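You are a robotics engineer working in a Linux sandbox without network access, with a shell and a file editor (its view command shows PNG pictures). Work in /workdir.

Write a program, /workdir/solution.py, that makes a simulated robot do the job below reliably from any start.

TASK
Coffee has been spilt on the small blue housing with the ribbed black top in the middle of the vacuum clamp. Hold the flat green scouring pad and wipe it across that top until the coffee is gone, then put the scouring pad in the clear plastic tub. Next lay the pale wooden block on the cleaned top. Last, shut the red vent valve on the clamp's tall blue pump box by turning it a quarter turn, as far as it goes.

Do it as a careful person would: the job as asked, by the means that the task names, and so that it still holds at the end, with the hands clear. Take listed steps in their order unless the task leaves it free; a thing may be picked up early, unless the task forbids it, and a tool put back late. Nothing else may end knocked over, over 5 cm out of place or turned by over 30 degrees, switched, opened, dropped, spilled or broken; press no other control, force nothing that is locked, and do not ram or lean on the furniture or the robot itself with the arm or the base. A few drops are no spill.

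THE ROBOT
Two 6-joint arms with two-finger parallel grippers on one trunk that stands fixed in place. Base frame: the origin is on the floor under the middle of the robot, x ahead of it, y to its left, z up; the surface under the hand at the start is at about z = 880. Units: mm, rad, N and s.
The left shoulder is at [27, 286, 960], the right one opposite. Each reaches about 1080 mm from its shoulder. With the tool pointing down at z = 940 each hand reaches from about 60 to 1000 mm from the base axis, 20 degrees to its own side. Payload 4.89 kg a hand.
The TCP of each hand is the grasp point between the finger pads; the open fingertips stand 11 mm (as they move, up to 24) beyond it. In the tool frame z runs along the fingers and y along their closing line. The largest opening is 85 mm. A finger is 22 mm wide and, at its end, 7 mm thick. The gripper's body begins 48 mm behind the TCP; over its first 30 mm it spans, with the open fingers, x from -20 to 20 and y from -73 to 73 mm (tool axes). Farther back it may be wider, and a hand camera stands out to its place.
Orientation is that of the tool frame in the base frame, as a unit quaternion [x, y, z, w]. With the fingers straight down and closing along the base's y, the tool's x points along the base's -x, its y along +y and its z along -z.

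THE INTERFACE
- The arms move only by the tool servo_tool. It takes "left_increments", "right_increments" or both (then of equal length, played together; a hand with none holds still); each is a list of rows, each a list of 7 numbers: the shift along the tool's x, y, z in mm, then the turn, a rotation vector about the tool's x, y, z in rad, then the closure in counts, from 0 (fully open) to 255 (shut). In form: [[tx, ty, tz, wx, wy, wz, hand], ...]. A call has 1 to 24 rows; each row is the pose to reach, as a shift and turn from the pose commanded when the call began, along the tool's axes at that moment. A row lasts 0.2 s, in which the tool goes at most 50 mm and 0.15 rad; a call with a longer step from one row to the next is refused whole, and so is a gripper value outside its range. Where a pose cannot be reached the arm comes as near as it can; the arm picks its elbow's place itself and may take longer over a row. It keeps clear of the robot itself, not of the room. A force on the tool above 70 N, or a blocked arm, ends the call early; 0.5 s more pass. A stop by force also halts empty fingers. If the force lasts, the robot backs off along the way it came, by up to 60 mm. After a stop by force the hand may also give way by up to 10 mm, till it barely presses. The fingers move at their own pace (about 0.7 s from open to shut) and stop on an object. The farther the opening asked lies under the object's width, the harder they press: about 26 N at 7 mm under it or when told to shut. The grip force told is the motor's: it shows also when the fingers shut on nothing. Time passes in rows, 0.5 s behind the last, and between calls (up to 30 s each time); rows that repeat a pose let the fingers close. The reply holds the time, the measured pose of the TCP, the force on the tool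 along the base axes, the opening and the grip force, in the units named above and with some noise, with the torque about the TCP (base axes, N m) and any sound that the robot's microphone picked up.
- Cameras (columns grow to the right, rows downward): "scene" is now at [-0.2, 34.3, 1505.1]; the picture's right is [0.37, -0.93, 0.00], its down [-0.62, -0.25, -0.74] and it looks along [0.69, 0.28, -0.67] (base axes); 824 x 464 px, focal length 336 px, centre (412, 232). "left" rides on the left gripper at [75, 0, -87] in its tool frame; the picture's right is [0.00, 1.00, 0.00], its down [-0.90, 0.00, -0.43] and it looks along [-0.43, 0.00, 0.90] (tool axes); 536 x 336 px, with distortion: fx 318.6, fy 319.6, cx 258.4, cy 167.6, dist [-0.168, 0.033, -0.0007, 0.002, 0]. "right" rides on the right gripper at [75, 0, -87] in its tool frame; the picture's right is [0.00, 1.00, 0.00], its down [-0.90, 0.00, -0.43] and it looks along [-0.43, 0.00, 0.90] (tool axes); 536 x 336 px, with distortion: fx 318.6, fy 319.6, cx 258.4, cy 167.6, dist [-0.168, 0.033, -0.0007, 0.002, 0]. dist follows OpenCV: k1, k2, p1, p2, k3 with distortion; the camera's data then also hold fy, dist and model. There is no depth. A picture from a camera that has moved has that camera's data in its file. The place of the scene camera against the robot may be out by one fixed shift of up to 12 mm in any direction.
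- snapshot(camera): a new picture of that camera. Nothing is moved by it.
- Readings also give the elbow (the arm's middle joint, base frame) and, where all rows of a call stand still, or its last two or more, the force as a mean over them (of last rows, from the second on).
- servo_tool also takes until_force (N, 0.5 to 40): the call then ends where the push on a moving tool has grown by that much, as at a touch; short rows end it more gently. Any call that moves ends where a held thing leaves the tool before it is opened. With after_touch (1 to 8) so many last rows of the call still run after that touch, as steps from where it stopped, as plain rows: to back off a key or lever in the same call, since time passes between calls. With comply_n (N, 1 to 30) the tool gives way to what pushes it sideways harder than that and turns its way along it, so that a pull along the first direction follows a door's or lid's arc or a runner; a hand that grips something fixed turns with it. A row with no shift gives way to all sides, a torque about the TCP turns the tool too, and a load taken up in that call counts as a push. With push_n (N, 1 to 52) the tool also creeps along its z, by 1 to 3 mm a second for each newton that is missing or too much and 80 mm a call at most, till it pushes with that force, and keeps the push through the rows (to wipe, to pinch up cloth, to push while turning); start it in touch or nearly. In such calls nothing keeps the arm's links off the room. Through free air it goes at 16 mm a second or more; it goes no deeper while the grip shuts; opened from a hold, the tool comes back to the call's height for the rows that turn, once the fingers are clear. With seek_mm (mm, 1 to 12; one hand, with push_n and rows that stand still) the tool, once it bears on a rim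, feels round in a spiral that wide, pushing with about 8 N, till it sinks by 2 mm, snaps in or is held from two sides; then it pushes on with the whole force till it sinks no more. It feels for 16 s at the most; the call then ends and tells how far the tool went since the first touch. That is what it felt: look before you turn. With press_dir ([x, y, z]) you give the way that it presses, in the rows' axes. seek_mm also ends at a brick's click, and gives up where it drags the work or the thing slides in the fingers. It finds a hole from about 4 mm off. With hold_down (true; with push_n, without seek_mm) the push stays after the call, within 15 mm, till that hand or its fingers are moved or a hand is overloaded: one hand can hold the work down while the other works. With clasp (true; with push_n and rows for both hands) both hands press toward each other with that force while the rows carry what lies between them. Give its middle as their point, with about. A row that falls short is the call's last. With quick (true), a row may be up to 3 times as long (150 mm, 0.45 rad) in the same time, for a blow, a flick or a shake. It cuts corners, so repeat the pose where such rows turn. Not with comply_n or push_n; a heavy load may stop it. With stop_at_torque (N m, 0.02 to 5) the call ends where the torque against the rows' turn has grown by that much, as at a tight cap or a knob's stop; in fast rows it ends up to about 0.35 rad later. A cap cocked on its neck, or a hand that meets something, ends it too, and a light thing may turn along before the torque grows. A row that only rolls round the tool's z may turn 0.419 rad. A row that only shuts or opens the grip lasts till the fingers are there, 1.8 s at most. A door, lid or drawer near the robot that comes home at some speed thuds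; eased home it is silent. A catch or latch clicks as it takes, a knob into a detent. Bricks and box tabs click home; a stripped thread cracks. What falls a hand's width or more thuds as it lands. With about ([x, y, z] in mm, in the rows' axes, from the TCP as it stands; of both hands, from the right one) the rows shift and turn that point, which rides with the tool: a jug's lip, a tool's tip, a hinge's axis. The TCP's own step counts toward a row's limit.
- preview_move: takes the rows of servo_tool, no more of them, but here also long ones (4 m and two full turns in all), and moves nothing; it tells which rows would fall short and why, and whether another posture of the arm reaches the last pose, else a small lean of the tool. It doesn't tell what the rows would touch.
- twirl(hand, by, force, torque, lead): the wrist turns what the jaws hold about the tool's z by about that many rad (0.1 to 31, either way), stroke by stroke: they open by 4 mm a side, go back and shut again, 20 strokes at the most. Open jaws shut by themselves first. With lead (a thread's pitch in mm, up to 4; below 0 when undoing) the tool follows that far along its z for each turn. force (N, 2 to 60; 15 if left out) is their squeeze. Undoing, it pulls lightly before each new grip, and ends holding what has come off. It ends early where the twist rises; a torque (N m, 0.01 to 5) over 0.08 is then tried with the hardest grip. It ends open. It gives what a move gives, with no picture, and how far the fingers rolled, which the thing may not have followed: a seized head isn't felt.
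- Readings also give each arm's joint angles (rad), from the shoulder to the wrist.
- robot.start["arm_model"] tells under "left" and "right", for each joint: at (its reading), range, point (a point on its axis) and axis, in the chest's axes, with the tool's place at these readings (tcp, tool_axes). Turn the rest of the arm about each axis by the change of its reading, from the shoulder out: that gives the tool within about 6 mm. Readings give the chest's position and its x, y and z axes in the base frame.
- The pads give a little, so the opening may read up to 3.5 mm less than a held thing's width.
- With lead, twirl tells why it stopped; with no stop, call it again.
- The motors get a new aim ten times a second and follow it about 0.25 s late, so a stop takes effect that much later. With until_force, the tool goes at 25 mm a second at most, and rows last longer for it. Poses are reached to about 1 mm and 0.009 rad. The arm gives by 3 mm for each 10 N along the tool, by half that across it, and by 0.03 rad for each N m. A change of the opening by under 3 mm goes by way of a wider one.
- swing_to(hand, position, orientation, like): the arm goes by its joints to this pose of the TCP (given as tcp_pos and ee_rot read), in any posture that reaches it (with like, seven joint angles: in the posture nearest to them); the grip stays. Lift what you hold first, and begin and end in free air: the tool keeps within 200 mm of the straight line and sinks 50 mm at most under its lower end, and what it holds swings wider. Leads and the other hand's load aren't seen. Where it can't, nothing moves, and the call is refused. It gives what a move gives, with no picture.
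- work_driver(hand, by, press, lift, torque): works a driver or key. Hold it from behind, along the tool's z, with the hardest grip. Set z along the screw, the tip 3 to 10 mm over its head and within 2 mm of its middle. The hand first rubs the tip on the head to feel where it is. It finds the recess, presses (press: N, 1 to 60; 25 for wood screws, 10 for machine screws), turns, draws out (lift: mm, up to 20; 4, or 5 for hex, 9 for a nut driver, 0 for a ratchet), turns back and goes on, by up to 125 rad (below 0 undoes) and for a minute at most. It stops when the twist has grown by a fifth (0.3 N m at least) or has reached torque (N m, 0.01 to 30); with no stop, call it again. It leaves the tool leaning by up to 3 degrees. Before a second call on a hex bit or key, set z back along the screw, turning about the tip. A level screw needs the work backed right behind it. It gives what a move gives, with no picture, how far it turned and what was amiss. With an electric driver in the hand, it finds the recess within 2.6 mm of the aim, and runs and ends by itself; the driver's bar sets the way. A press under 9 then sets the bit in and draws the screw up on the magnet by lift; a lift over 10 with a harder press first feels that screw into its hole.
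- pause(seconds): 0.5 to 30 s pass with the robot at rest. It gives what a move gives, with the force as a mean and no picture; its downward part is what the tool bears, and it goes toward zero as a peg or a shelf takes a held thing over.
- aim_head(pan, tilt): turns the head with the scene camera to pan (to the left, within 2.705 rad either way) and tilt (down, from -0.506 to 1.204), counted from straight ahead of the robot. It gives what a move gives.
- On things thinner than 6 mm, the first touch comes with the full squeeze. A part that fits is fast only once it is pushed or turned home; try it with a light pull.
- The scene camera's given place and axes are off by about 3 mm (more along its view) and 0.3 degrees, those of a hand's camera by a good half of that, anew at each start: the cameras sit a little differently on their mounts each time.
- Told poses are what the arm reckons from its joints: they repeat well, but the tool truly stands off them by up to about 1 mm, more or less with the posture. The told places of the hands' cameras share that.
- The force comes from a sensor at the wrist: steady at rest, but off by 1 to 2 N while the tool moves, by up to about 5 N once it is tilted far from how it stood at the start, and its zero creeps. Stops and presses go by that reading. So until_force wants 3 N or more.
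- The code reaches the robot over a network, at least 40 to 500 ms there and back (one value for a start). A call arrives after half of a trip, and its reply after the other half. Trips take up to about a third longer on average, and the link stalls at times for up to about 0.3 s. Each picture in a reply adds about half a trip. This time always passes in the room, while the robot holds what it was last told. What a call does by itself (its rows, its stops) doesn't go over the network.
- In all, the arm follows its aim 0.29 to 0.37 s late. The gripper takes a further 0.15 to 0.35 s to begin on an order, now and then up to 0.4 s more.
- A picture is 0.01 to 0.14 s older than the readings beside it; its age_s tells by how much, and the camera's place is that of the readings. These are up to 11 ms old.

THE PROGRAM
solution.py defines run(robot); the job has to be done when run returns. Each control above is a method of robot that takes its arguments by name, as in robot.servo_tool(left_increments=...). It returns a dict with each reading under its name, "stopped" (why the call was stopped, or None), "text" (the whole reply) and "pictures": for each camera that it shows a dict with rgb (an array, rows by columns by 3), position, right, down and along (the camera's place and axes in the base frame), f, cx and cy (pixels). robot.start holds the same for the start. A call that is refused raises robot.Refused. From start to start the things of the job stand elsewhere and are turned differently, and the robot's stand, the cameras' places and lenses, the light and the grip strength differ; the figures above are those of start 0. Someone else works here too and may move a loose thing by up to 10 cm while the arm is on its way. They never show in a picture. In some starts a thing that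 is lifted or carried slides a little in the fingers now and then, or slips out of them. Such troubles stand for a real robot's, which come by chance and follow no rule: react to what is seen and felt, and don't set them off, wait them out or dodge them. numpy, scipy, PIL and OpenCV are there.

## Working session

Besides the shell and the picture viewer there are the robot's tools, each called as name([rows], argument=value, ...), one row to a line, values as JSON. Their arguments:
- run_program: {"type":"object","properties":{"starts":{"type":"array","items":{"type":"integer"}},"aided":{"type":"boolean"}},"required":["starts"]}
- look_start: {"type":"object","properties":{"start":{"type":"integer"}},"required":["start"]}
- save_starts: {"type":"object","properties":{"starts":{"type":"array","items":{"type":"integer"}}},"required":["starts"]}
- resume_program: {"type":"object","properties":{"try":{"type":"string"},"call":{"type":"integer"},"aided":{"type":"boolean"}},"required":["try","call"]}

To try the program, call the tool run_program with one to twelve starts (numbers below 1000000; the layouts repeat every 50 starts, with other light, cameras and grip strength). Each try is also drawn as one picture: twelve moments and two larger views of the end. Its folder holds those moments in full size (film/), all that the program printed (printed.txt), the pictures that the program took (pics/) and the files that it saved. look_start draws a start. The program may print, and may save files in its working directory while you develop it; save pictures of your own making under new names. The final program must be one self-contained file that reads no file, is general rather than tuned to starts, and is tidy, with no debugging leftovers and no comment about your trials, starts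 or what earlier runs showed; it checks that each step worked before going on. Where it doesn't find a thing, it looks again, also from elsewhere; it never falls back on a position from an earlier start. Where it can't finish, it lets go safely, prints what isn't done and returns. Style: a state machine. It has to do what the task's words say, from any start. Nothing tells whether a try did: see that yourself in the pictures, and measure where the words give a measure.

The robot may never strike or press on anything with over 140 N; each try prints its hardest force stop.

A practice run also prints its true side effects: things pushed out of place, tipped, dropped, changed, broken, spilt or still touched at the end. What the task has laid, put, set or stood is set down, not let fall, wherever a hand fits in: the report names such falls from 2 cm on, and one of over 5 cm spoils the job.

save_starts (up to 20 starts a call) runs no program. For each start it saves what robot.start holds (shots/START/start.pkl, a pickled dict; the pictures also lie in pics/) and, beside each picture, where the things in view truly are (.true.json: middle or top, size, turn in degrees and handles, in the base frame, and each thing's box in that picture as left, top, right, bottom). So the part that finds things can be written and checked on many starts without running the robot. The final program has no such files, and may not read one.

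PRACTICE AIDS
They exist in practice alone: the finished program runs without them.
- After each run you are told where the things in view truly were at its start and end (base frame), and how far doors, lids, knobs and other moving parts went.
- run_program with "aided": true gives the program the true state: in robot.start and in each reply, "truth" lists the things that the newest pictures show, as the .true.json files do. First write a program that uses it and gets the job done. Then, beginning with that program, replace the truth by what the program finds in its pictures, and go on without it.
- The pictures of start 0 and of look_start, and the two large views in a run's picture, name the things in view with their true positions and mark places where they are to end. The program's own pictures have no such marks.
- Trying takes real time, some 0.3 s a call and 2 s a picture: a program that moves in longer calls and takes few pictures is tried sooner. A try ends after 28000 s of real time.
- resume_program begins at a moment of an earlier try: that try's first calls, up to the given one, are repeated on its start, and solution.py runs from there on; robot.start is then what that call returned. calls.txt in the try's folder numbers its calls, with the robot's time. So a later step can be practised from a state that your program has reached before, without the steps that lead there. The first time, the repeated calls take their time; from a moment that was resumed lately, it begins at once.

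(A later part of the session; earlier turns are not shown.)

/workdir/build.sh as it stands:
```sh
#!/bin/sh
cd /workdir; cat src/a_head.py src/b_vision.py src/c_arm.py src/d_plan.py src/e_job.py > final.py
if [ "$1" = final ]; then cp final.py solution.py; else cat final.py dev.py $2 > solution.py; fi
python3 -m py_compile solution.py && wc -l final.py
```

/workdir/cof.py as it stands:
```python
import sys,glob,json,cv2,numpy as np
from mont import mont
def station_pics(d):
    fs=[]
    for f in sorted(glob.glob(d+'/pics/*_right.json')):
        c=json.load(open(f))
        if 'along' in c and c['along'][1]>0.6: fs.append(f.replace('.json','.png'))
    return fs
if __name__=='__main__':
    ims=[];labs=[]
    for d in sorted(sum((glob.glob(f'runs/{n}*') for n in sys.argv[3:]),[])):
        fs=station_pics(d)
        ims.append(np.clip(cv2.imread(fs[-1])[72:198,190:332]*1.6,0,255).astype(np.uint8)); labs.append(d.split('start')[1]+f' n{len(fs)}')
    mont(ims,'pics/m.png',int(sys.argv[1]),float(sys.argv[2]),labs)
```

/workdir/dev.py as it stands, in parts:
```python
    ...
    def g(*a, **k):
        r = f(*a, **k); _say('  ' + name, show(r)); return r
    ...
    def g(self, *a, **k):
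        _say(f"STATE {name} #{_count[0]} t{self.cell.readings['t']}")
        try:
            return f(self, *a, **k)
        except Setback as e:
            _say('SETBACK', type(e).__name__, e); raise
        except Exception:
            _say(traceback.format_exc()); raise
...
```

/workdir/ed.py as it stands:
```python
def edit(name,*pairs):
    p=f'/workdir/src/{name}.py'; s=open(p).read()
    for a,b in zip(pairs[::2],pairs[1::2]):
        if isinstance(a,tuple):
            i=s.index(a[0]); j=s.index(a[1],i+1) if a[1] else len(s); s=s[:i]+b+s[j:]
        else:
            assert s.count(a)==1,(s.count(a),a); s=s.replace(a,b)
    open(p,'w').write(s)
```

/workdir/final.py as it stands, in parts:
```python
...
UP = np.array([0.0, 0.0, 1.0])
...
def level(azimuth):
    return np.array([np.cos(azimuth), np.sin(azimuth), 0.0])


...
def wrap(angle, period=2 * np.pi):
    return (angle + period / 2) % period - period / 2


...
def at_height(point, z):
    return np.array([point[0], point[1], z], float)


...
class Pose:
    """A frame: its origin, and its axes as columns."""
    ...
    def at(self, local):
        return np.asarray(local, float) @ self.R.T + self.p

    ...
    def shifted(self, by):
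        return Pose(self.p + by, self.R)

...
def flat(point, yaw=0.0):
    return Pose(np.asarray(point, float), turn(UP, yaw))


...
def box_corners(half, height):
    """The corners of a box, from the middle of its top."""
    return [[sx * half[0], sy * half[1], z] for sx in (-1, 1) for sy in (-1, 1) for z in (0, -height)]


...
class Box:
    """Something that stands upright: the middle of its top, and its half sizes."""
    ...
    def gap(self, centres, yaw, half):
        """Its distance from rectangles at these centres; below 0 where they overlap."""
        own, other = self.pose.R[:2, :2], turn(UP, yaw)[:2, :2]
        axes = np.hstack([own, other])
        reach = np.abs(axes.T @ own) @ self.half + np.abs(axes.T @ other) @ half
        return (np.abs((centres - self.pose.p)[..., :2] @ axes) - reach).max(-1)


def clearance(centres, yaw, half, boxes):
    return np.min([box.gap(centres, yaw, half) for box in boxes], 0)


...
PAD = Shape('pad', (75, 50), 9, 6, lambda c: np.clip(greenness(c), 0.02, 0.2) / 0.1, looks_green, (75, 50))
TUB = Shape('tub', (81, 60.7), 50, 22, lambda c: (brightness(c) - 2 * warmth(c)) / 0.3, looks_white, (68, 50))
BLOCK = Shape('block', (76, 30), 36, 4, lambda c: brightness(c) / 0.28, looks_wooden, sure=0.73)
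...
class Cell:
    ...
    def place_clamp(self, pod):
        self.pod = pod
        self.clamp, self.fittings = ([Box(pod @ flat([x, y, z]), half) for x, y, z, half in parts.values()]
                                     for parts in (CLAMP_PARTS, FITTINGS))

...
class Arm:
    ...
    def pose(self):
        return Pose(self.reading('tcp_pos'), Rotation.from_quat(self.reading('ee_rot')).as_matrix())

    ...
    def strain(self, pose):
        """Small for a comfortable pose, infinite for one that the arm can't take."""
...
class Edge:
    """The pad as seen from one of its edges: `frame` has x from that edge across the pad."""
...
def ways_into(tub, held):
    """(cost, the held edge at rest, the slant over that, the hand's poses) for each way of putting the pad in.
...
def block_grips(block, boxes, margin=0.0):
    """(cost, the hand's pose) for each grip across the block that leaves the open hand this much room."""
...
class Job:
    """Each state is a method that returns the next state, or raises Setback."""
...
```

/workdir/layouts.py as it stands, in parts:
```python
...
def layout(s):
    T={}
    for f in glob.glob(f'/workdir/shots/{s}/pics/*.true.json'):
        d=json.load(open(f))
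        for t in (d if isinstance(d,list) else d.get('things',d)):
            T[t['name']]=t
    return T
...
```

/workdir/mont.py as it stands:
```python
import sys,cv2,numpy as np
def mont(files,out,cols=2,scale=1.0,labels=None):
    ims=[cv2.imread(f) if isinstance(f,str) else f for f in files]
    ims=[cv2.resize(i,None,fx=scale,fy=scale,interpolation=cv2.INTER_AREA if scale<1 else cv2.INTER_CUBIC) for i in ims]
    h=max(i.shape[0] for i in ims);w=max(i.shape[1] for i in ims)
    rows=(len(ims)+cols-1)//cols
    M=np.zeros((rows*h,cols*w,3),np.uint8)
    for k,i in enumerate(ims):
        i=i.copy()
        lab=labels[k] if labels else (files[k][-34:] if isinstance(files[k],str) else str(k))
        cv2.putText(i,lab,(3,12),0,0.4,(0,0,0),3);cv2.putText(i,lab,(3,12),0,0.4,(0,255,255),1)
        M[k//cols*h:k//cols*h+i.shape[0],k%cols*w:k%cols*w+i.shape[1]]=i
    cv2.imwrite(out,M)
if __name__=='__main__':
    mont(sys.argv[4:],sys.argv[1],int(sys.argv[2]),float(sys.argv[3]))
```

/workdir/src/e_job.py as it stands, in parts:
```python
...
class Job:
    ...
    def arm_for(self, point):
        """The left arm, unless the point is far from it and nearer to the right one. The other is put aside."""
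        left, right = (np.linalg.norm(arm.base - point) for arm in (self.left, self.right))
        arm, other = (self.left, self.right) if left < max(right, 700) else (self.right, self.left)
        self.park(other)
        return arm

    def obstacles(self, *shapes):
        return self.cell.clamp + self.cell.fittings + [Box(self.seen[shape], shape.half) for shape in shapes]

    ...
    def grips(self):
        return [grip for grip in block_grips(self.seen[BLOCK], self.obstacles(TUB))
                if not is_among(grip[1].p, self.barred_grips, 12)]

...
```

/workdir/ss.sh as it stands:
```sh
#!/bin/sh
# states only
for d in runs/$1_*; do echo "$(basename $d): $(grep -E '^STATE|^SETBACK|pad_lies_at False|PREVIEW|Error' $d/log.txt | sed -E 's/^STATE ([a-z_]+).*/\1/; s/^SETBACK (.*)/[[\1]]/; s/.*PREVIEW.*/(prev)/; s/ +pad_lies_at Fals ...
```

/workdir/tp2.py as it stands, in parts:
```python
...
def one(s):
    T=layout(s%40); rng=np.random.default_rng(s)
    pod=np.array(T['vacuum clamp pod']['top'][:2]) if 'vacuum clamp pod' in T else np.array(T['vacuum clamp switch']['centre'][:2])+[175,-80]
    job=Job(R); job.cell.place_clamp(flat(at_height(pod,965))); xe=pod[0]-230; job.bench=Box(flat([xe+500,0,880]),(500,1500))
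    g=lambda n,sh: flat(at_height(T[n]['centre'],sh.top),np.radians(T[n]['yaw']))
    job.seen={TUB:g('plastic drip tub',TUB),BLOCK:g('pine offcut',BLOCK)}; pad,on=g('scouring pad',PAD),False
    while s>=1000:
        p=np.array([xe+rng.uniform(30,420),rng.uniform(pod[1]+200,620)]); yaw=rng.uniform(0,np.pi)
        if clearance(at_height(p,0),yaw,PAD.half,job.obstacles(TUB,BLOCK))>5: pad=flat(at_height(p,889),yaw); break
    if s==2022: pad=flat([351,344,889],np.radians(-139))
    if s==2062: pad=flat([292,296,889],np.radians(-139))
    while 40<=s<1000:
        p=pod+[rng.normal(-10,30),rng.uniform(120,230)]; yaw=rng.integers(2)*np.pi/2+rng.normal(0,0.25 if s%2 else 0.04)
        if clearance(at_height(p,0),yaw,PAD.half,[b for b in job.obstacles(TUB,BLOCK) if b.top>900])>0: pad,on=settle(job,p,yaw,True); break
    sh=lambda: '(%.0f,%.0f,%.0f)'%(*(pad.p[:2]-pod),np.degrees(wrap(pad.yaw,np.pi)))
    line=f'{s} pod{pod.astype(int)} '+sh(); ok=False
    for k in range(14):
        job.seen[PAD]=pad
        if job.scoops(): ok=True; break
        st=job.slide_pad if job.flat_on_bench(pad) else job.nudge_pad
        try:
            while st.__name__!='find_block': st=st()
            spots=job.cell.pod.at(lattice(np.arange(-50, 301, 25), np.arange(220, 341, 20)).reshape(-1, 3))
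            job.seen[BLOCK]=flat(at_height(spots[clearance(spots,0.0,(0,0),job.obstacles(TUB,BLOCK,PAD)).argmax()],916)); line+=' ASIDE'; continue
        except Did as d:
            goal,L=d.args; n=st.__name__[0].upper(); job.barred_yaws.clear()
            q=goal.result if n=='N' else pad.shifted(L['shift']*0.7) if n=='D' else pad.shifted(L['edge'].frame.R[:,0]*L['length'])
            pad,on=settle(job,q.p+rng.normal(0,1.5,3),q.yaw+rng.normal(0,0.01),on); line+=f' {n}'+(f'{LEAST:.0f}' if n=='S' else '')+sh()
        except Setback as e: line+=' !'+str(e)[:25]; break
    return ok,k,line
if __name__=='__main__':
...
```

run_program(starts=[234,235,236,237,238,239,240,241,242,243,244,245])

```text
start 234: the program ran to its end; ended at 304 s after 145 calls; force stops 0; side effects: none; picture: runs/052_start234/film.png
truly, at the start (base frame, mm): scouring pad middle [451.0, 237.0, 885.0], turned -166.0 degrees; plastic drip tub middle [635.0, 425.0, 905.0], turned 14.0 degrees; pine offcut middle [640.0, 99.0, 898.0], turned -153.0 degrees; vacuum clamp pod top [558.0, -210.0, 965.0], turned -90.0 degrees; vacuum clamp vent valve middle [823.0, -260.0, 1061.0], turned to 90.0 degrees (shut 0.0, open 90.0); vacuum clamp switch middle [383.0, -130.0, 916.0], slid to 0.0 (shut 0.0, open 14.0)
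truly, at the end (base frame, mm): scouring pad middle [618.0, 420.0, 914.0], turned -165.0 degrees; plastic drip tub middle [636.0, 425.0, 905.0], turned 14.0 degrees; pine offcut middle [558.0, -212.0, 983.0], turned 180.0 degrees; vacuum clamp pod top [558.0, -210.0, 965.0], turned -90.0 degrees; vacuum clamp vent valve middle [823.0, -260.0, 1061.0], turned to -0.0 degrees (shut 0.0, open 90.0); bare fibreboard door middle [558.0, -724.0, 925.0], turned -88.0 degrees
truly, parts that move: vacuum clamp vent valve turns from 0 (shut) to 90 (open) degrees: 90 at the start, -0 to 90 on the way, -0 at the end; vacuum clamp switch slides from 0 (shut) to 14 (open) mm: 0 at the start, 0 to 0 on the way, 0 at the end; cabinet hinge arm turns from 0 (shut) to 100 (open) degrees: -0 at the start, -0 to -0 on the way, -0 at the end; cabinet hinge arm turns from 0 (shut) to 100 (open) degrees: -0 at the start, -0 to -0 on the way, -0 at the end; cabinet hinge arm turns from 0 (shut) to 100 (open) degrees: -0 at the start, -0 to -0 on the way, -0 at the end; cabinet hinge arm turns from 0 (shut) to 100 (open) degrees: -0 at the start, -0 to -0 on the way, -0 at the end; cabinet hinge arm turns from 0 (shut) to 100 (open) degrees: -0 at the start, -0 to -0 on the way, -0 at the end; cabinet hinge arm turns from 0 (shut) to 100 (open) degrees: -0 at the start, -0 to -0 on the way, -0 at the end
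The job is done.

start 235: the program ran to its end; ended at 439 s after 200 calls; force stops 0; side effects: none; picture: runs/052_start235/film.png
truly, at the start (base frame, mm): scouring pad middle [394.0, 107.0, 885.0], turned 41.0 degrees; plastic drip tub middle [417.0, 395.0, 905.0], turned -98.0 degrees; pine offcut middle [721.0, 153.0, 898.0], turned 122.0 degrees; vacuum clamp pod top [508.0, -160.0, 965.0], turned -90.0 degrees; vacuum clamp vent valve middle [773.0, -210.0, 1061.0], turned to 90.0 degrees (shut 0.0, open 90.0); vacuum clamp switch middle [333.0, -80.0, 916.0], slid to 0.0 (shut 0.0, open 14.0)
truly, at the end (base frame, mm): scouring pad middle [417.0, 381.0, 913.0], turned 83.0 degrees; plastic drip tub middle [418.0, 398.0, 905.0], turned -98.0 degrees; pine offcut middle [508.0, -161.0, 983.0], turned -180.0 degrees; vacuum clamp pod top [508.0, -160.0, 965.0], turned -90.0 degrees; vacuum clamp vent valve middle [773.0, -210.0, 1061.0], turned to -0.0 degrees (shut 0.0, open 90.0); bare fibreboard door middle [508.0, -674.0, 925.0], turned -88.0 degrees; bare fibreboard door middle [508.0, -672.0, 907.0], turned -89.0 degrees; bare fibreboard door middle [508.0, -670.0, 889.0], turned -90.0 degrees
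truly, parts that move: vacuum clamp vent valve turns from 0 (shut) to 90 (open) degrees: 90 at the start, 0 to 90 on the way, -0 at the end; vacuum clamp switch slides from 0 (shut) to 14 (open) mm: 0 at the start, 0 to 0 on the way, 0 at the end; cabinet hinge arm turns from 0 (shut) to 100 (open) degrees: -0 at the start, -0 to -0 on the way, -0 at the end; cabinet hinge arm turns from 0 (shut) to 100 (open) degrees: -0 at the start, -0 to -0 on the way, -0 at the end; cabinet hinge arm turns from 0 (shut) to 100 (open) degrees: -0 at the start, -0 to -0 on the way, -0 at the end; cabinet hinge arm turns from 0 (shut) to 100 (open) degrees: -0 at the start, -0 to -0 on the way, -0 at the end; cabinet hinge arm turns from 0 (shut) to 100 (open) degrees: -0 at the start, -0 to -0 on the way, -0 at the end; cabinet hinge arm turns from 0 (shut) to 100 (open) degrees: -0 at the start, -0 to -0 on the way, -0 at the end
lay_block: it slipped out of the left hand
lay_block: it slipped out of the left hand
lay_block: it slipped out of the left hand
lay_block: it slipped out of the left hand
The job is done.

start 236: the program ran to its end; ended at 329 s after 156 calls; force stops 0; side effects: none; picture: runs/052_start236/film.png
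truly, at the start (base frame, mm): scouring pad middle [409.0, 416.0, 885.0], turned -176.0 degrees; plastic drip tub middle [530.0, 241.0, 905.0], turned 36.0 degrees; pine offcut middle [560.0, 37.0, 898.0], turned 70.0 degrees; vacuum clamp pod top [458.0, -210.0, 965.0], turned -90.0 degrees; vacuum clamp vent valve middle [723.0, -260.0, 1061.0], turned to 90.0 degrees (shut 0.0, open 90.0); vacuum clamp switch middle [283.0, -130.0, 916.0], slid to 0.0 (shut 0.0, open 14.0)
truly, at the end (base frame, mm): scouring pad middle [513.0, 230.0, 914.0], turned -142.0 degrees; plastic drip tub middle [530.0, 245.0, 905.0], turned 37.0 degrees; pine offcut middle [458.0, -209.0, 983.0], turned 180.0 degrees; vacuum clamp pod top [458.0, -210.0, 965.0], turned -90.0 degrees; vacuum clamp vent valve middle [723.0, -260.0, 1061.0], turned to -0.0 degrees (shut 0.0, open 90.0); bare fibreboard door middle [458.0, -724.0, 925.0], turned -88.0 degrees; bare fibreboard door middle [458.0, -722.0, 907.0], turned -89.0 degrees; cabinet hinge arm middle [712.0, 299.0, 904.0], turned to -0.0 degrees (shut 0.0, open 100.0); bare fibreboard door middle [458.0, -720.0, 889.0], turned -90.0 degrees; cabinet hinge arm middle [712.0, 400.0, 904.0], turned to -0.0 degrees (shut 0.0, open 100.0)
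truly, parts that move: vacuum clamp vent valve turns from 0 (shut) to 90 (open) degrees: 90 at the start, 0 to 90 on the way, -0 at the end; vacuum clamp switch slides from 0 (shut) to 14 (open) mm: 0 at the start, 0 to 0 on the way, 0 at the end; cabinet hinge arm turns from 0 (shut) to 100 (open) degrees: -0 at the start, -0 to -0 on the way, -0 at the end; cabinet hinge arm turns from 0 (shut) to 100 (open) degrees: -0 at the start, -0 to -0 on the way, -0 at the end; cabinet hinge arm turns from 0 (shut) to 100 (open) degrees: -0 at the start, -0 to -0 on the way, -0 at the end; cabinet hinge arm turns from 0 (shut) to 100 (open) degrees: -0 at the start, -0 to -0 on the way, -0 at the end; cabinet hinge arm turns from 0 (shut) to 100 (open) degrees: -0 at the start, -0 to -0 on the way, -0 at the end; cabinet hinge arm turns from 0 (shut) to 100 (open) degrees: -0 at the start, -0 to -0 on the way, -0 at the end
The job is done.

start 237: the program ran to its end; ended at 332 s after 150 calls; force stops 0; side effects: none; picture: runs/052_start237/film.png
truly, at the start (base frame, mm): scouring pad middle [349.0, 80.0, 885.0], turned -118.0 degrees; plastic drip tub middle [522.0, 297.0, 905.0], turned -19.0 degrees; pine offcut middle [604.0, 48.0, 898.0], turned -29.0 degrees; vacuum clamp pod top [458.0, -210.0, 965.0], turned -90.0 degrees; vacuum clamp vent valve middle [723.0, -260.0, 1061.0], turned to 90.0 degrees (shut 0.0, open 90.0); vacuum clamp switch middle [283.0, -130.0, 916.0], slid to 0.0 (shut 0.0, open 14.0)
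truly, at the end (base frame, mm): scouring pad middle [507.0, 303.0, 914.0], turned 160.0 degrees; plastic drip tub middle [525.0, 297.0, 905.0], turned -20.0 degrees; pine offcut middle [458.0, -210.0, 983.0], turned 0.0 degrees; vacuum clamp pod top [458.0, -210.0, 965.0], turned -90.0 degrees; vacuum clamp vent valve middle [723.0, -260.0, 1061.0], turned to -0.0 degrees (shut 0.0, open 90.0); bare fibreboard door middle [458.0, -724.0, 925.0], turned -88.0 degrees; bare fibreboard door middle [458.0, -722.0, 907.0], turned -89.0 degrees; cabinet hinge arm middle [711.0, 300.0, 904.0], turned to -0.0 degrees (shut 0.0, open 100.0); bare fibreboard door middle [458.0, -720.0, 889.0], turned -90.0 degrees; cabinet hinge arm middle [712.0, 400.0, 904.0], turned to -0.0 degrees (shut 0.0, open 100.0)
truly, parts that move: vacuum clamp vent valve turns from 0 (shut) to 90 (open) degrees: 90 at the start, -0 to 90 on the way, -0 at the end; vacuum clamp switch slides from 0 (shut) to 14 (open) mm: 0 at the start, 0 to 0 on the way, 0 at the end; cabinet hinge arm turns from 0 (shut) to 100 (open) degrees: -0 at the start, -0 to -0 on the way, -0 at the end; cabinet hinge arm turns from 0 (shut) to 100 (open) degrees: -0 at the start, -0 to -0 on the way, -0 at the end; cabinet hinge arm turns from 0 (shut) to 100 (open) degrees: -0 at the start, -0 to -0 on the way, -0 at the end; cabinet hinge arm turns from 0 (shut) to 100 (open) degrees: -0 at the start, -0 to -0 on the way, -0 at the end; cabinet hinge arm turns from 0 (shut) to 100 (open) degrees: -0 at the start, -0 to -0 on the way, -0 at the end; cabinet hinge arm turns from 0 (shut) to 100 (open) degrees: -0 at the start, -0 to -0 on the way, -0 at the end
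The job is done.

start 238: the program ran to its end; ended at 288 s after 139 calls; force stops 0; side effects: none; picture: runs/052_start238/film.png
truly, at the start (base frame, mm): scouring pad middle [416.0, 95.0, 885.0], turned -162.0 degrees; plastic drip tub middle [574.0, 358.0, 905.0], turned -134.0 degrees; pine offcut middle [640.0, -35.0, 898.0], turned 101.0 degrees; vacuum clamp pod top [508.0, -260.0, 965.0], turned -90.0 degrees; vacuum clamp vent valve middle [773.0, -310.0, 1061.0], turned to 90.0 degrees (shut 0.0, open 90.0); vacuum clamp switch middle [333.0, -180.0, 916.0], slid to 0.0 (shut 0.0, open 14.0)
truly, at the end (base frame, mm): scouring pad middle [565.0, 347.0, 913.0], turned -135.0 degrees; plastic drip tub middle [577.0, 359.0, 905.0], turned -135.0 degrees; pine offcut middle [508.0, -259.0, 983.0], turned 0.0 degrees; vacuum clamp pod top [508.0, -260.0, 965.0], turned -90.0 degrees; vacuum clamp vent valve middle [773.0, -310.0, 1061.0], turned to 0.0 degrees (shut 0.0, open 90.0)
truly, parts that move: vacuum clamp vent valve turns from 0 (shut) to 90 (open) degrees: 90 at the start, -0 to 90 on the way, 0 at the end; vacuum clamp switch slides from 0 (shut) to 14 (open) mm: 0 at the start, 0 to 0 on the way, 0 at the end; cabinet hinge arm turns from 0 (shut) to 100 (open) degrees: -0 at the start, -0 to -0 on the way, -0 at the end; cabinet hinge arm turns from 0 (shut) to 100 (open) degrees: -0 at the start, -0 to -0 on the way, -0 at the end; cabinet hinge arm turns from 0 (shut) to 100 (open) degrees: -0 at the start, -0 to -0 on the way, -0 at the end; cabinet hinge arm turns from 0 (shut) to 100 (open) degrees: -0 at the start, -0 to -0 on the way, -0 at the end; cabinet hinge arm turns from 0 (shut) to 100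 (open) degrees: -0 at the start, -0 to -0 on the way, -0 at the end; cabinet hinge arm turns from 0 (shut) to 100 (open) degrees: -0 at the start, -0 to -0 on the way, -0 at the end
The job is done.

start 239: the program ran to its end; ended at 336 s after 144 calls; force stops 0; side effects: none; picture: runs/052_start239/film.png
truly, at the start (base frame, mm): scouring pad middle [370.0, 52.0, 885.0], turned -130.0 degrees; plastic drip tub middle [536.0, 388.0, 905.0], turned 134.0 degrees; pine offcut middle [788.0, 10.0, 898.0], turned 142.0 degrees; vacuum clamp pod top [508.0, -260.0, 965.0], turned -90.0 degrees; vacuum clamp vent valve middle [773.0, -310.0, 1061.0], turned to 90.0 degrees (shut 0.0, open 90.0); vacuum clamp switch middle [333.0, -180.0, 916.0], slid to 0.0 (shut 0.0, open 14.0)
truly, at the end (base frame, mm): scouring pad middle [548.0, 379.0, 913.0], turned -46.0 degrees; plastic drip tub middle [536.0, 390.0, 905.0], turned 134.0 degrees; pine offcut middle [508.0, -261.0, 983.0], turned 180.0 degrees; vacuum clamp pod top [508.0, -260.0, 965.0], turned -90.0 degrees; vacuum clamp vent valve middle [773.0, -310.0, 1061.0], turned to -0.0 degrees (shut 0.0, open 90.0)
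truly, parts that move: vacuum clamp vent valve turns from 0 (shut) to 90 (open) degrees: 90 at the start, -0 to 90 on the way, -0 at the end; vacuum clamp switch slides from 0 (shut) to 14 (open) mm: 0 at the start, 0 to 0 on the way, 0 at the end; cabinet hinge arm turns from 0 (shut) to 100 (open) degrees: -0 at the start, -0 to -0 on the way, -0 at the end; cabinet hinge arm turns from 0 (shut) to 100 (open) degrees: -0 at the start, -0 to -0 on the way, -0 at the end; cabinet hinge arm turns from 0 (shut) to 100 (open) degrees: -0 at the start, -0 to -0 on the way, -0 at the end; cabinet hinge arm turns from 0 (shut) to 100 (open) degrees: -0 at the start, -0 to -0 on the way, -0 at the end; cabinet hinge arm turns from 0 (shut) to 100 (open) degrees: -0 at the start, -0 to -0 on the way, -0 at the end; cabinet hinge arm turns from 0 (shut) to 100 (open) degrees: -0 at the start, -0 to -0 on the way, -0 at the end
The job is done.

start 240: the program ran to its end; ended at 383 s after 176 calls; force stops 0; side effects: none; picture: runs/052_start240/film.png
truly, at the start (base frame, mm): scouring pad middle [333.0, 127.0, 885.0], turned 105.0 degrees; plastic drip tub middle [485.0, 327.0, 905.0], turned -142.0 degrees; pine offcut middle [765.0, 105.0, 898.0], turned 100.0 degrees; vacuum clamp pod top [458.0, -160.0, 965.0], turned -90.0 degrees; vacuum clamp vent valve middle [723.0, -210.0, 1061.0], turned to 90.0 degrees (shut 0.0, open 90.0); vacuum clamp switch middle [283.0, -80.0, 916.0], slid to 0.0 (shut 0.0, open 14.0)
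truly, at the end (base frame, mm): scouring pad middle [480.0, 282.0, 912.0], turned -147.0 degrees; plastic drip tub middle [471.0, 280.0, 905.0], turned -144.0 degrees; pine offcut middle [457.0, -161.0, 983.0], turned -180.0 degrees; vacuum clamp pod top [458.0, -160.0, 965.0], turned -90.0 degrees; vacuum clamp vent valve middle [723.0, -210.0, 1061.0], turned to -0.0 degrees (shut 0.0, open 90.0); bare fibreboard door middle [458.0, -674.0, 925.0], turned -88.0 degrees; bare fibreboard door middle [458.0, -672.0, 907.0], turned -89.0 degrees; bare fibreboard door middle [458.0, -670.0, 889.0], turned -90.0 degrees; cabinet hinge arm middle [711.0, 350.0, 904.0], turned to -0.0 degrees (shut 0.0, open 100.0)
truly, parts that move: vacuum clamp vent valve turns from 0 (shut) to 90 (open) degrees: 90 at the start, -0 to 90 on the way, -0 at the end; vacuum clamp switch slides from 0 (shut) to 14 (open) mm: 0 at the start, 0 to 0 on the way, 0 at the end; cabinet hinge arm turns from 0 (shut) to 100 (open) degrees: -0 at the start, -0 to -0 on the way, -0 at the end; cabinet hinge arm turns from 0 (shut) to 100 (open) degrees: -0 at the start, -0 to -0 on the way, -0 at the end; cabinet hinge arm turns from 0 (shut) to 100 (open) degrees: -0 at the start, -0 to -0 on the way, -0 at the end; cabinet hinge arm turns from 0 (shut) to 100 (open) degrees: -0 at the start, -0 to -0 on the way, -0 at the end; cabinet hinge arm turns from 0 (shut) to 100 (open) degrees: -0 at the start, -0 to -0 on the way, -0 at the end; cabinet hinge arm turns from 0 (shut) to 100 (open) degrees: -0 at the start, -0 to -0 on the way, -0 at the end
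slide_pad: the fingers met something beside the pad
The job is done.

start 241: the program ran to its end; ended at 279 s after 134 calls; force stops 0; side effects: none; picture: runs/052_start241/film.png
truly, at the start (base frame, mm): scouring pad middle [318.0, 48.0, 885.0], turned 92.0 degrees; plastic drip tub middle [562.0, 395.0, 905.0], turned -50.0 degrees; pine offcut middle [472.0, 53.0, 898.0], turned 105.0 degrees; vacuum clamp pod top [508.0, -160.0, 965.0], turned -90.0 degrees; vacuum clamp vent valve middle [773.0, -210.0, 1061.0], turned to 90.0 degrees (shut 0.0, open 90.0); vacuum clamp switch middle [333.0, -80.0, 916.0], slid to 0.0 (shut 0.0, open 14.0)
truly, at the end (base frame, mm): scouring pad middle [564.0, 400.0, 907.0], turned 131.0 degrees; plastic drip tub middle [565.0, 398.0, 905.0], turned -49.0 degrees; pine offcut middle [506.0, -162.0, 983.0], turned -180.0 degrees; vacuum clamp pod top [508.0, -160.0, 965.0], turned -90.0 degrees; vacuum clamp vent valve middle [773.0, -210.0, 1061.0], turned to 0.0 degrees (shut 0.0, open 90.0); bare fibreboard door middle [508.0, -674.0, 925.0], turned -88.0 degrees; bare fibreboard door middle [508.0, -672.0, 907.0], turned -89.0 degrees; bare fibreboard door middle [508.0, -670.0, 889.0], turned -90.0 degrees
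truly, parts that move: vacuum clamp vent valve turns from 0 (shut) to 90 (open) degrees: 90 at the start, -0 to 90 on the way, 0 at the end; vacuum clamp switch slides from 0 (shut) to 14 (open) mm: 0 at the start, 0 to 0 on the way, 0 at the end; cabinet hinge arm turns from 0 (shut) to 100 (open) degrees: -0 at the start, -0 to -0 on the way, -0 at the end; cabinet hinge arm turns from 0 (shut) to 100 (open) degrees: -0 at the start, -0 to -0 on the way, -0 at the end; cabinet hinge arm turns from 0 (shut) to 100 (open) degrees: -0 at the start, -0 to -0 on the way, -0 at the end; cabinet hinge arm turns from 0 (shut) to 100 (open) degrees: -0 at the start, -0 to -0 on the way, -0 at the end; cabinet hinge arm turns from 0 (shut) to 100 (open) degrees: -0 at the start, -0 to -0 on the way, -0 at the end; cabinet hinge arm turns from 0 (shut) to 100 (open) degrees: -0 at the start, -0 to -0 on the way, -0 at the end
The job is done.

start 242: the program ran to its end; ended at 266 s after 132 calls; force stops 0; side effects: none; picture: runs/052_start242/film.png
truly, at the start (base frame, mm): scouring pad middle [488.0, 176.0, 885.0], turned 104.0 degrees; plastic drip tub middle [516.0, 503.0, 905.0], turned 154.0 degrees; pine offcut middle [651.0, 75.0, 898.0], turned -34.0 degrees; vacuum clamp pod top [508.0, -210.0, 965.0], turned -90.0 degrees; vacuum clamp vent valve middle [773.0, -260.0, 1061.0], turned to 90.0 degrees (shut 0.0, open 90.0); vacuum clamp switch middle [333.0, -130.0, 916.0], slid to 0.0 (shut 0.0, open 14.0)
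truly, at the end (base frame, mm): scouring pad middle [508.0, 509.0, 912.0], turned 158.0 degrees; plastic drip tub middle [518.0, 508.0, 905.0], turned 155.0 degrees; pine offcut middle [510.0, -210.0, 983.0], turned 0.0 degrees; vacuum clamp pod top [508.0, -210.0, 965.0], turned -90.0 degrees; vacuum clamp vent valve middle [773.0, -260.0, 1061.0], turned to -0.0 degrees (shut 0.0, open 90.0); bare fibreboard door middle [508.0, -724.0, 925.0], turned -88.0 degrees; bare fibreboard door middle [508.0, -722.0, 907.0], turned -89.0 degrees
truly, parts that move: vacuum clamp vent valve turns from 0 (shut) to 90 (open) degrees: 90 at the start, 0 to 90 on the way, -0 at the end; vacuum clamp switch slides from 0 (shut) to 14 (open) mm: 0 at the start, 0 to 0 on the way, 0 at the end; cabinet hinge arm turns from 0 (shut) to 100 (open) degrees: -0 at the start, -0 to -0 on the way, -0 at the end; cabinet hinge arm turns from 0 (shut) to 100 (open) degrees: -0 at the start, -0 to -0 on the way, -0 at the end; cabinet hinge arm turns from 0 (shut) to 100 (open) degrees: -0 at the start, -0 to -0 on the way, -0 at the end; cabinet hinge arm turns from 0 (shut) to 100 (open) degrees: -0 at the start, -0 to -0 on the way, -0 at the end; cabinet hinge arm turns from 0 (shut) to 100 (open) degrees: -0 at the start, -0 to -0 on the way, -0 at the end; cabinet hinge arm turns from 0 (shut) to 100 (open) degrees: -0 at the start, -0 to -0 on the way, -0 at the end
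The job is done.

start 243: the program ran to its end; ended at 362 s after 162 calls; force stops 0; side effects: none; picture: runs/052_start243/film.png
truly, at the start (base frame, mm): scouring pad middle [294.0, -23.0, 885.0], turned 180.0 degrees; plastic drip tub middle [396.0, 392.0, 905.0], turned 123.0 degrees; pine offcut middle [588.0, 10.0, 898.0], turned -20.0 degrees; vacuum clamp pod top [458.0, -260.0, 965.0], turned -90.0 degrees; vacuum clamp vent valve middle [723.0, -310.0, 1061.0], turned to 90.0 degrees (shut 0.0, open 90.0); vacuum clamp switch middle [283.0, -180.0, 916.0], slid to 0.0 (shut 0.0, open 14.0)
truly, at the end (base frame, mm): scouring pad middle [407.0, 378.0, 914.0], turned -57.0 degrees; plastic drip tub middle [396.0, 394.0, 905.0], turned 122.0 degrees; pine offcut middle [457.0, -260.0, 983.0], turned 0.0 degrees; vacuum clamp pod top [458.0, -260.0, 965.0], turned -90.0 degrees; vacuum clamp vent valve middle [723.0, -310.0, 1061.0], turned to -0.0 degrees (shut 0.0, open 90.0); cabinet hinge arm middle [712.0, 350.0, 904.0], turned to -0.0 degrees (shut 0.0, open 100.0); bare fibreboard door middle [458.0, -774.0, 925.0], turned -88.0 degrees; cabinet hinge arm middle [711.0, 250.0, 904.0], turned to -0.0 degrees (shut 0.0, open 100.0)
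truly, parts that move: vacuum clamp vent valve turns from 0 (shut) to 90 (open) degrees: 90 at the start, -0 to 90 on the way, -0 at the end; vacuum clamp switch slides from 0 (shut) to 14 (open) mm: 0 at the start, 0 to 0 on the way, 0 at the end; cabinet hinge arm turns from 0 (shut) to 100 (open) degrees: -0 at the start, -0 to -0 on the way, -0 at the end; cabinet hinge arm turns from 0 (shut) to 100 (open) degrees: -0 at the start, -0 to -0 on the way, -0 at the end; cabinet hinge arm turns from 0 (shut) to 100 (open) degrees: -0 at the start, -0 to -0 on the way, -0 at the end; cabinet hinge arm turns from 0 (shut) to 100 (open) degrees: -0 at the start, -0 to -0 on the way, -0 at the end; cabinet hinge arm turns from 0 (shut) to 100 (open) degrees: -0 at the start, -0 to -0 on the way, -0 at the end; cabinet hinge arm turns from 0 (shut) to 100 (open) degrees: -0 at the start, -0 to -0 on the way, -0 at the end
The job is done.

start 244: the program ran to its end; ended at 304 s after 141 calls; force stops 0; side effects: none; picture: runs/052_start244/film.png
truly, at the start (base frame, mm): scouring pad middle [399.0, 188.0, 885.0], turned 9.0 degrees; plastic drip tub middle [476.0, 591.0, 905.0], turned 27.0 degrees; pine offcut middle [537.0, 15.0, 898.0], turned -35.0 degrees; vacuum clamp pod top [508.0, -210.0, 965.0], turned -90.0 degrees; vacuum clamp vent valve middle [773.0, -260.0, 1061.0], turned to 90.0 degrees (shut 0.0, open 90.0); vacuum clamp switch middle [333.0, -130.0, 916.0], slid to 0.0 (shut 0.0, open 14.0)
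truly, at the end (base frame, mm): scouring pad middle [461.0, 583.0, 914.0], turned 28.0 degrees; plastic drip tub middle [478.0, 592.0, 905.0], turned 27.0 degrees; pine offcut middle [509.0, -207.0, 983.0], turned 0.0 degrees; vacuum clamp pod top [508.0, -210.0, 965.0], turned -90.0 degrees; vacuum clamp vent valve middle [773.0, -260.0, 1061.0], turned to -0.0 degrees (shut 0.0, open 90.0); bare fibreboard door middle [508.0, -724.0, 925.0], turned -88.0 degrees; bare fibreboard door middle [508.0, -722.0, 907.0], turned -89.0 degrees
truly, parts that move: vacuum clamp vent valve turns from 0 (shut) to 90 (open) degrees: 90 at the start, -0 to 90 on the way, -0 at the end; vacuum clamp switch slides from 0 (shut) to 14 (open) mm: 0 at the start, 0 to 0 on the way, 0 at the end; cabinet hinge arm turns from 0 (shut) to 100 (open) degrees: -0 at the start, -0 to -0 on the way, -0 at the end; cabinet hinge arm turns from 0 (shut) to 100 (open) degrees: -0 at the start, -0 to -0 on the way, -0 at the end; cabinet hinge arm turns from 0 (shut) to 100 (open) degrees: -0 at the start, -0 to -0 on the way, -0 at the end; cabinet hinge arm turns from 0 (shut) to 100 (open) degrees: -0 at the start, -0 to -0 on the way, -0 at the end; cabinet hinge arm turns from 0 (shut) to 100 (open) degrees: -0 at the start, -0 to -0 on the way, -0 at the end; cabinet hinge arm turns from 0 (shut) to 100 (open) degrees: -0 at the start, -0 to -0 on the way, -0 at the end
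The job is done.

start 245: the program ran to its end; ended at 288 s after 142 calls; force stops 0; side effects: none; picture: runs/052_start245/film.png
truly, at the start (base frame, mm): scouring pad middle [352.0, 177.0, 885.0], turned 97.0 degrees; plastic drip tub middle [552.0, 416.0, 905.0], turned -147.0 degrees; pine offcut middle [595.0, 90.0, 898.0], turned 84.0 degrees; vacuum clamp pod top [508.0, -210.0, 965.0], turned -90.0 degrees; vacuum clamp vent valve middle [773.0, -260.0, 1061.0], turned to 90.0 degrees (shut 0.0, open 90.0); vacuum clamp switch middle [333.0, -130.0, 916.0], slid to 0.0 (shut 0.0, open 14.0)
truly, at the end (base frame, mm): scouring pad middle [559.0, 420.0, 912.0], turned -150.0 degrees; plastic drip tub middle [551.0, 418.0, 905.0], turned -147.0 degrees; pine offcut middle [509.0, -210.0, 983.0], turned 0.0 degrees; vacuum clamp pod top [508.0, -210.0, 965.0], turned -90.0 degrees; vacuum clamp vent valve middle [773.0, -260.0, 1061.0], turned to 0.0 degrees (shut 0.0, open 90.0); bare fibreboard door middle [508.0, -724.0, 925.0], turned -88.0 degrees; bare fibreboard door middle [508.0, -722.0, 907.0], turned -89.0 degrees
truly, parts that move: vacuum clamp vent valve turns from 0 (shut) to 90 (open) degrees: 90 at the start, -0 to 90 on the way, 0 at the end; vacuum clamp switch slides from 0 (shut) to 14 (open) mm: 0 at the start, 0 to 0 on the way, 0 at the end; cabinet hinge arm turns from 0 (shut) to 100 (open) degrees: -0 at the start, -0 to -0 on the way, -0 at the end; cabinet hinge arm turns from 0 (shut) to 100 (open) degrees: -0 at the start, -0 to -0 on the way, -0 at the end; cabinet hinge arm turns from 0 (shut) to 100 (open) degrees: -0 at the start, -0 to -0 on the way, -0 at the end; cabinet hinge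 arm turns from 0 (shut) to 100 (open) degrees: -0 at the start, -0 to -0 on the way, -0 at the end; cabinet hinge arm turns from 0 (shut) to 100 (open) degrees: -0 at the start, -0 to -0 on the way, -0 at the end; cabinet hinge arm turns from 0 (shut) to 100 (open) degrees: -0 at the start, -0 to -0 on the way, -0 at the end
The job is done.
```

```bash
cd /workdir; ./ss.sh 052; python3 cof.py 6 1.5 052; grep -vE "snap" runs/052_start240/log.txt | sed -n '/STATE find_pad/,/STATE take_pad/p' | sed -E 's/ +/ /g' | cut -c1-125 | head -64
```

```text
052_start234: S (moved) S T W TUB B check_block V clear_hands 
052_start235: S T W TUB B [[SLIP]] B [[SLIP]] B [[SLIP]] B [[SLIP]] find_block free_block B check_block V clear_hands 
052_start236: S S S T W TUB B check_block V clear_hands 
052_start237: S S T W TUB find_block take_block B check_block V clear_hands 
052_start238: S T W TUB find_block take_block B check_block V clear_hands 
052_start239: S S T W TUB B check_block V clear_hands 
052_start240: S S [[Setback the fingers met something beside the pad]] nb S S S T W TUB B check_block V clear_hands 
052_start241: S T W TUB B check_block V clear_hands 
052_start242: S T W TUB B check_block V clear_hands 
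052_start243: S (moved) (moved) S S T W TUB B check_block V clear_hands 
052_start244: S (moved) S T W TUB B check_block V clear_hands 
052_start245: S (moved) S T W TUB B check_block V clear_hands 
STATE find_pad #24 t43.9
 #26 t48.5 l n16 [301.1, 82.4, 1023.8] F [0.1, -1.2, -0.4] w 85.3 
 loose_pad (333.8,127.4,889.2) 105.3 tilt 0 ctr [334. 127. 885.] TRUE 
STATE slide_pad #27 t48.5
 plan_push face 105 d75 shift 65.0
 #29 t55.9 l n9 [358.3, 35.3, 983.7] F [-0.7, 0.2, -0.3] w 68.4 
 #30 t60.0 l n17 {'until_force': 5.0} [358.5, 36.0, 898.9] F [-0.2, 0.1, 0.0] w 68.4 
 locate tub None 
 locate block (752.1,97.3,916.0) 100.6 q0.80 
 pad_lies_at True
 still_at pad True q0.56 [0.1 0.9 0. ]
 #33 t64.5 l n15 {'until_force': 15} [338.9, 107.5, 901.8] F [-0.4, -0.5, -0.1] w 68.4 
 #34 t65.5 l n1 [340.6, 103.8, 902.0] F [-0.5, 0.0, -0.6] w 68.4 
STATE find_pad #34 t65.5
 #36 t68.0 l n7 [338.3, 151.6, 1022.9] F [0.5, -0.7, -1.1] w 85.3 
 loose_pad (317.2,190.6,889.3) 105.0 tilt 0 ctr [317. 191. 885.] TRUE 
STATE slide_pad #37 t68.0
 plan_push face -165 d50 shift 75.0
 #39 t76.2 l n13 [384.1, 209.1, 984.2] F [-0.5, -0.3, -0.4] w 78.5 
 #40 t80.8 l n18 {'until_force': 5.0} [385.7, 209.0, 898.0] F [0.1, -0.4, 1.0] w 78.5 row 18 (left hand): the force on the to
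 pad_lies_at True
SETBACK Setback the fingers met something beside the pad
 #42 t83.3 l n7 [385.1, 209.3, 984.6] F [0.0, -0.2, -0.7] w 78.5 
STATE find_neighbours #42 t83.3
 #44 t89.4 l n23 [744.4, 68.1, 1047.1] F [-0.5, -0.9, -1.1] w 85.3 
 locate block (765.9,105.7,916.0) 99.7 q0.99 
 #47 t93.3 l n13 [486.0, 282.9, 1063.3] F [0.4, -1.1, -1.4] w 85.3 
 locate tub (472.8,277.3,930.0) 35.7 q1.00 
 #50 t95.3 l n3 [473.1, 233.8, 1064.8] F [-0.1, -0.3, -1.3] w 85.3 
 locate tub (473.1,277.9,930.0) 35.6 q1.00 
STATE find_pad #51 t95.3
 #53 t98.1 l n7 [317.7, 145.3, 1024.0] F [0.7, -0.4, -1.1] w 85.3 
 loose_pad (317.3,190.8,889.1) 105.1 tilt 0 ctr [317. 191. 885.] TRUE 
STATE slide_pad #54 t98.1
 plan_push face -75 d75 shift 65.0
 #56 t104.7 l n6 [293.9, 278.9, 983.5] F [-0.2, 0.0, 0.1] w 68.4 
 #57 t108.8 l n17 {'until_force': 5.0} [292.7, 278.6, 899.0] F [-0.1, -0.6, -0.1] w 68.4 
 locate tub (463.9,268.2,930.0) 35.7 q0.97 
 locate block (751.6,97.2,916.0) 99.8 q1.00 
 pad_lies_at True
 still_at pad True q0.22 [ 0.9 -3.3 0. ]
 #60 t113.3 l n15 {'until_force': 15} [311.8, 210.2, 900.8] F [-0.4, 0.0, -0.2] w 68.4 
 #61 t114.3 l n1 [311.2, 213.6, 900.9] F [-0.4, -0.7, -1.0] w 68.4 
STATE find_pad #61 t114.3
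 #63 t117.0 l n8 [333.3, 83.9, 1023.9] F [-0.4, -0.5, -1.5] w 85.3 
 loose_pad (334.4,127.3,889.7) 104.9 tilt 0 ctr [334. 127. 885.] TRUE 
STATE slide_pad #64 t117.0
 plan_push face -165 d50 shift 75.0
 #66 t126.4 l n20 [402.2, 144.9, 983.7] F [-0.2, -0.4, -0.9] w 78.5 
 #67 t130.8 l n18 {'until_force': 5.0} [402.3, 145.9, 895.2] F [-0.6, -0.1, -0.1] w 78.5 
 locate tub None 
 locate block None 
 pad_lies_at True
 still_at pad True q0.69 [-1. -0.6 0. ]
 #70 t135.9 l n18 {'until_force': 15} [320.0, 122.7, 898.0] F [-0.3, -0.1, -0.7] w 78.5 
 #71 t136.9 l n1 [324.1, 123.8, 898.0] F [-0.8, 0.1, -0.6] w 78.5 
STATE find_pad #71 t136.9
 #73 t139.3 l n7 [300.2, 129.5, 1022.8] F [-0.1, 0.3, -0.6] w 85.3 
 loose_pad (261.5,106.8,890.5) 105.3 tilt 1 ctr [261. 107. 886.] TRUE 
STATE slide_pad #74 t139.3
 plan_push face 105 d75 shift 65.0
 #76 t148.8 l n19 [285.4, 15.4, 984.0] F [-0.8, 0.0, -1.0] w 68.4 
 #77 t153.2 l n18 {'until_force': 5.0} [286.3, 14.8, 898.8] F [-0.7, -0.6, -0.5] w 68.4 
 locate tub None 
```

View /workdir/pics/m.png

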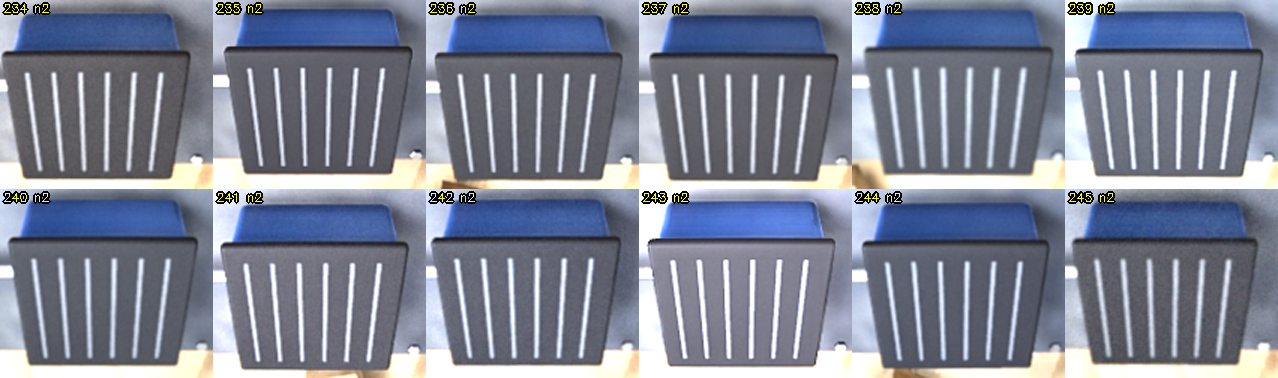

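```bash
cd /workdir; python3 - <<'EOF'
from ed import edit
edit('e_job', "MOST_RUNS = {'find_pad': 60, 'slide_pad': 30, 'nudge_pad': 20, 'find_block': 16}     # of other states: 10\n",
 "MOST_RUNS = defaultdict(lambda: 16, find_pad=80, find_neighbours=40, slide_pad=40, nudge_pad=24, find_block=30, wipe=8)\n",
 "MOST_RUNS.get(name, 10)", "MOST_RUNS[name]")
edit('a_head', "from collections import Counter", "from collections import Counter, defaultdict")
EOF
./build.sh dev; python3 - <<'EOF'
exec(open('final.py').read())
from layouts import layout
A=[];G=[]
for s in range(40):
    T=layout(s); pod=np.array(T['vacuum clamp pod']['top'][:2]) if 'vacuum clamp pod' in T else np.array(T['vacuum clamp switch']['centre'][:2])+[175,-80]
    P=[(flat(at_height(T[n]['centre'],sh.top),np.radians(T[n]['yaw'])),sh) for n,sh in (('scouring pad',PAD),('plastic drip tub',TUB),('pine offcut',BLOCK))]
    A.append(np.r_[pod,np.concatenate([p.p[:2]-pod for p,_ in P])])
    G.append([Box(P[i][0],P[i][1].half).gap(P[j][0].p,P[j][0].yaw,P[j][1].half) for i,j in ((0,1),(0,2),(1,2))])
A=np.array(A); print(A.min(0),A.max(0)); print(np.sort(G,0)[:4].round()); print(np.corrcoef(A.T)[:2].round(1))
EOF
```

```text
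1663 final.py
[ 458. -260. -188.  218. -150.  341.  -93.  184.] [ 558. -160.   61.  626.  161.  834.  337.  494.]
[[36. 19. 36.]
 [41. 23. 46.]
 [51. 40. 55.]
 [55. 41. 56.]]
[[ 1.  -0.  -0.1 -0.3 -0.3 -0.1  0.2 -0.2]
 [-0.   1.   0.3 -0.  -0.1 -0.1  0.  -0.1]]
```

```bash
cd /workdir; python3 - <<'EOF'
s=open('tp2.py').read()
s=s.replace("    while s>=1000:\n","""    extra=''
    while s>=3000:
        P=[]
        for n,shp in (('scouring pad',PAD),('plastic drip tub',TUB),('pine offcut',BLOCK)):
            U=layout(int(rng.integers(40))); up=np.array(U['vacuum clamp pod']['top'][:2]) if 'vacuum clamp pod' in U else np.array(U['vacuum clamp switch']['centre'][:2])+[175,-80]
            P.append(Box(flat(at_height(np.array(U[n]['centre'][:2])-up+pod+rng.normal(0,8,2),shp.top),rng.uniform(0,6.28)),shp.half))
        gaps=lambda: min([P[i].gap(P[j].pose.p,P[j].pose.yaw,P[j].half) for i,j in ((0,1),(0,2),(1,2))]+[clearance(b.pose.p,b.pose.yaw,b.half,job.obstacles()) for b in P]+[b.pose.at(box_corners(b.half,1))[:,0].min()-xe+35 for b in P])
        if gaps()<19 or P[0].pose.p[1]>470 or P[1].pose.p[1]>700: continue
        if s%3==0:
            b=P[rng.integers(3)]; b.pose=b.pose.shifted(level(rng.uniform(0,6.28))*rng.uniform(40,100))
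            if gaps()<5: continue
        pad=P[0].pose; job.seen={TUB:P[1].pose,BLOCK:P[2].pose}
        for e in (0,1):
            held=Edge(Pose(np.array([0,4.5,24-46+PAD.half[e]]),np.array([[0,0,1],[1,0,0],[0,1,0.]]).T),PAD.half[e],PAD.half[1-e])
            if not any(np.isfinite(max(map(job.left.strain,w[-1]))) for w in ways_into(job.seen[TUB],held)): extra+=f' NOTUB{e}'
        arm=job.arm_for(job.seen[BLOCK].p)
        if not any(np.isfinite(arm.strain(g)+arm.strain(g.shifted(80*UP))) for _,g in job.grips()): extra+=' NOGRIP'
        extra+=' tub%s blk%s'%tuple(np.r_[b.pose.p[:2]-pod,np.degrees(wrap(b.pose.yaw,np.pi))].astype(int) for b in P[1:])
        break
    while 1000<=s<3000:
""").replace("line=f'{s} pod{pod.astype(int)} '+sh()","line=f'{s} pod{pod.astype(int)}{extra} '+sh()").replace("    return ok,k,line","    return ok and 'NO' not in extra,k,line")
open('tp2.py','w').write(s)
EOF
time python3 tp2.py "range(3000,3300)" > tp3.out 2>&1; cat tp3.out
```

```text
Still running in the background as job /tmp/bash_jobs.1000/6cb5f6b6634b (pid 13271).
```

```bash
cd /workdir; cat tp3.out; python3 - <<'EOF'
import pickle
X=pickle.load(open('tp2.pkl','rb'))
print('aside',sum('ASIDE' in x[2] for x in X),'nudge',sum(' N(' in x[2] for x in X))
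import re
hi=[x[2] for x in X if any(int(v)>3500 for v in re.findall(r' S(\d+)\(',x[2]))]
print(len(hi)); [print(h[:200]) for h in hi[:6]]
EOF
```

```text
ok 297 of 300 moves [  0 173 110  12   2]
3036 pod[ 458 -210] tub[ 65 464 -65] blk[134 214 -10] (-174,214,-86) ASIDE ASIDE ASIDE ASIDE ASIDE ASIDE ASIDE ASIDE ASIDE ASIDE ASIDE ASIDE ASIDE ASIDE
3114 pod[ 558 -210] NOGRIP tub[-75 775  50] blk[349 298  78] (-81,560,73) S789(-212,597,73)
3121 pod[ 558 -210] NOGRIP tub[-33 559 -58] blk[326 239  53] (-152,378,77) S652(-214,393,76)
aside 1 nudge 3
0
```

```bash
cd /workdir; python3 - <<'EOF'
exec(open('final.py').read())
import pickle,glob,re
from layouts import layout
class R: start=pickle.load(open('shots/0/start.pkl','rb'))
d=[]
for s in range(40):
    c=np.array(layout(s)['pine offcut']['centre'][:2]); d.append((round(np.linalg.norm(c-[27,286])),*c.astype(int).tolist()))
print(sorted(d)[-6:])
out=set()
for f in glob.glob('runs/*/log.txt'):
    P=[];cam=''
    for l in open(f):
        if 'snap ' in l: cam=l.split('snap ')[1].split()[0]
        if 'STATE lay_block' in l or 'STATE set_block' in l: break
        m=re.search(r'locate block \((.*?)\)',l)
        if m and cam in('left','right'): P.append(np.array(eval(m[1]))[:2])
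    if P and np.linalg.norm(P[0]-P[-1])>25: out.add((round(np.linalg.norm(P[-1]-[27,286])),round(np.linalg.norm(P[0]-[27,286]))))
print(sorted(out))
job=Job(R); pod=np.array([558,-210.]); job.cell.place_clamp(flat(at_height(pod,965)))
for x in (800,825,850,875,900,925):
    row=''
    for y in (-10,50,120,220):
        for yaw in range(0,180,20):
            b=flat([x,y,916],np.radians(yaw)); G=block_grips(b,job.obstacles())
            ok=[any(np.isfinite(a.strain(g)+a.strain(g.shifted(h*UP))) for _,g in G) for a,h in ((job.left,80),(job.left,0))]
            row+='#' if ok[0] else '+' if ok[1] else '.'
        row+=' '
    print(x,row)
EOF
```

```text
[(810, 788, 10), (815, 826, 124), (817, 826, 116), (819, 811, 50), (842, 845, 88), (845, 790, -76)]
[(432, 456), (442, 423), (476, 678), (508, 563), (552, 556), (553, 819), (566, 615), (593, 626), (595, 805), (597, 821), (620, 596), (621, 800), (622, 707), (628, 680), (705, 660), (713, 626), (725, 676), (749, 678), (780, 748), (792, 844), (824, 914), (832, 801), (860, 845), (883, 820)]
800 ######### ######### ######### .######.. 
825 ###+##### ######### ######### ...####.. 
850 ###.##### ######### ######### ...####.. 
875 ##+.+#### ###+##### ######### ...####.. 
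900 ##...#### ###.+#### ###++#### ...####.. 
925 #+....### ##+..+### ###..#### ...#+##.. 
```

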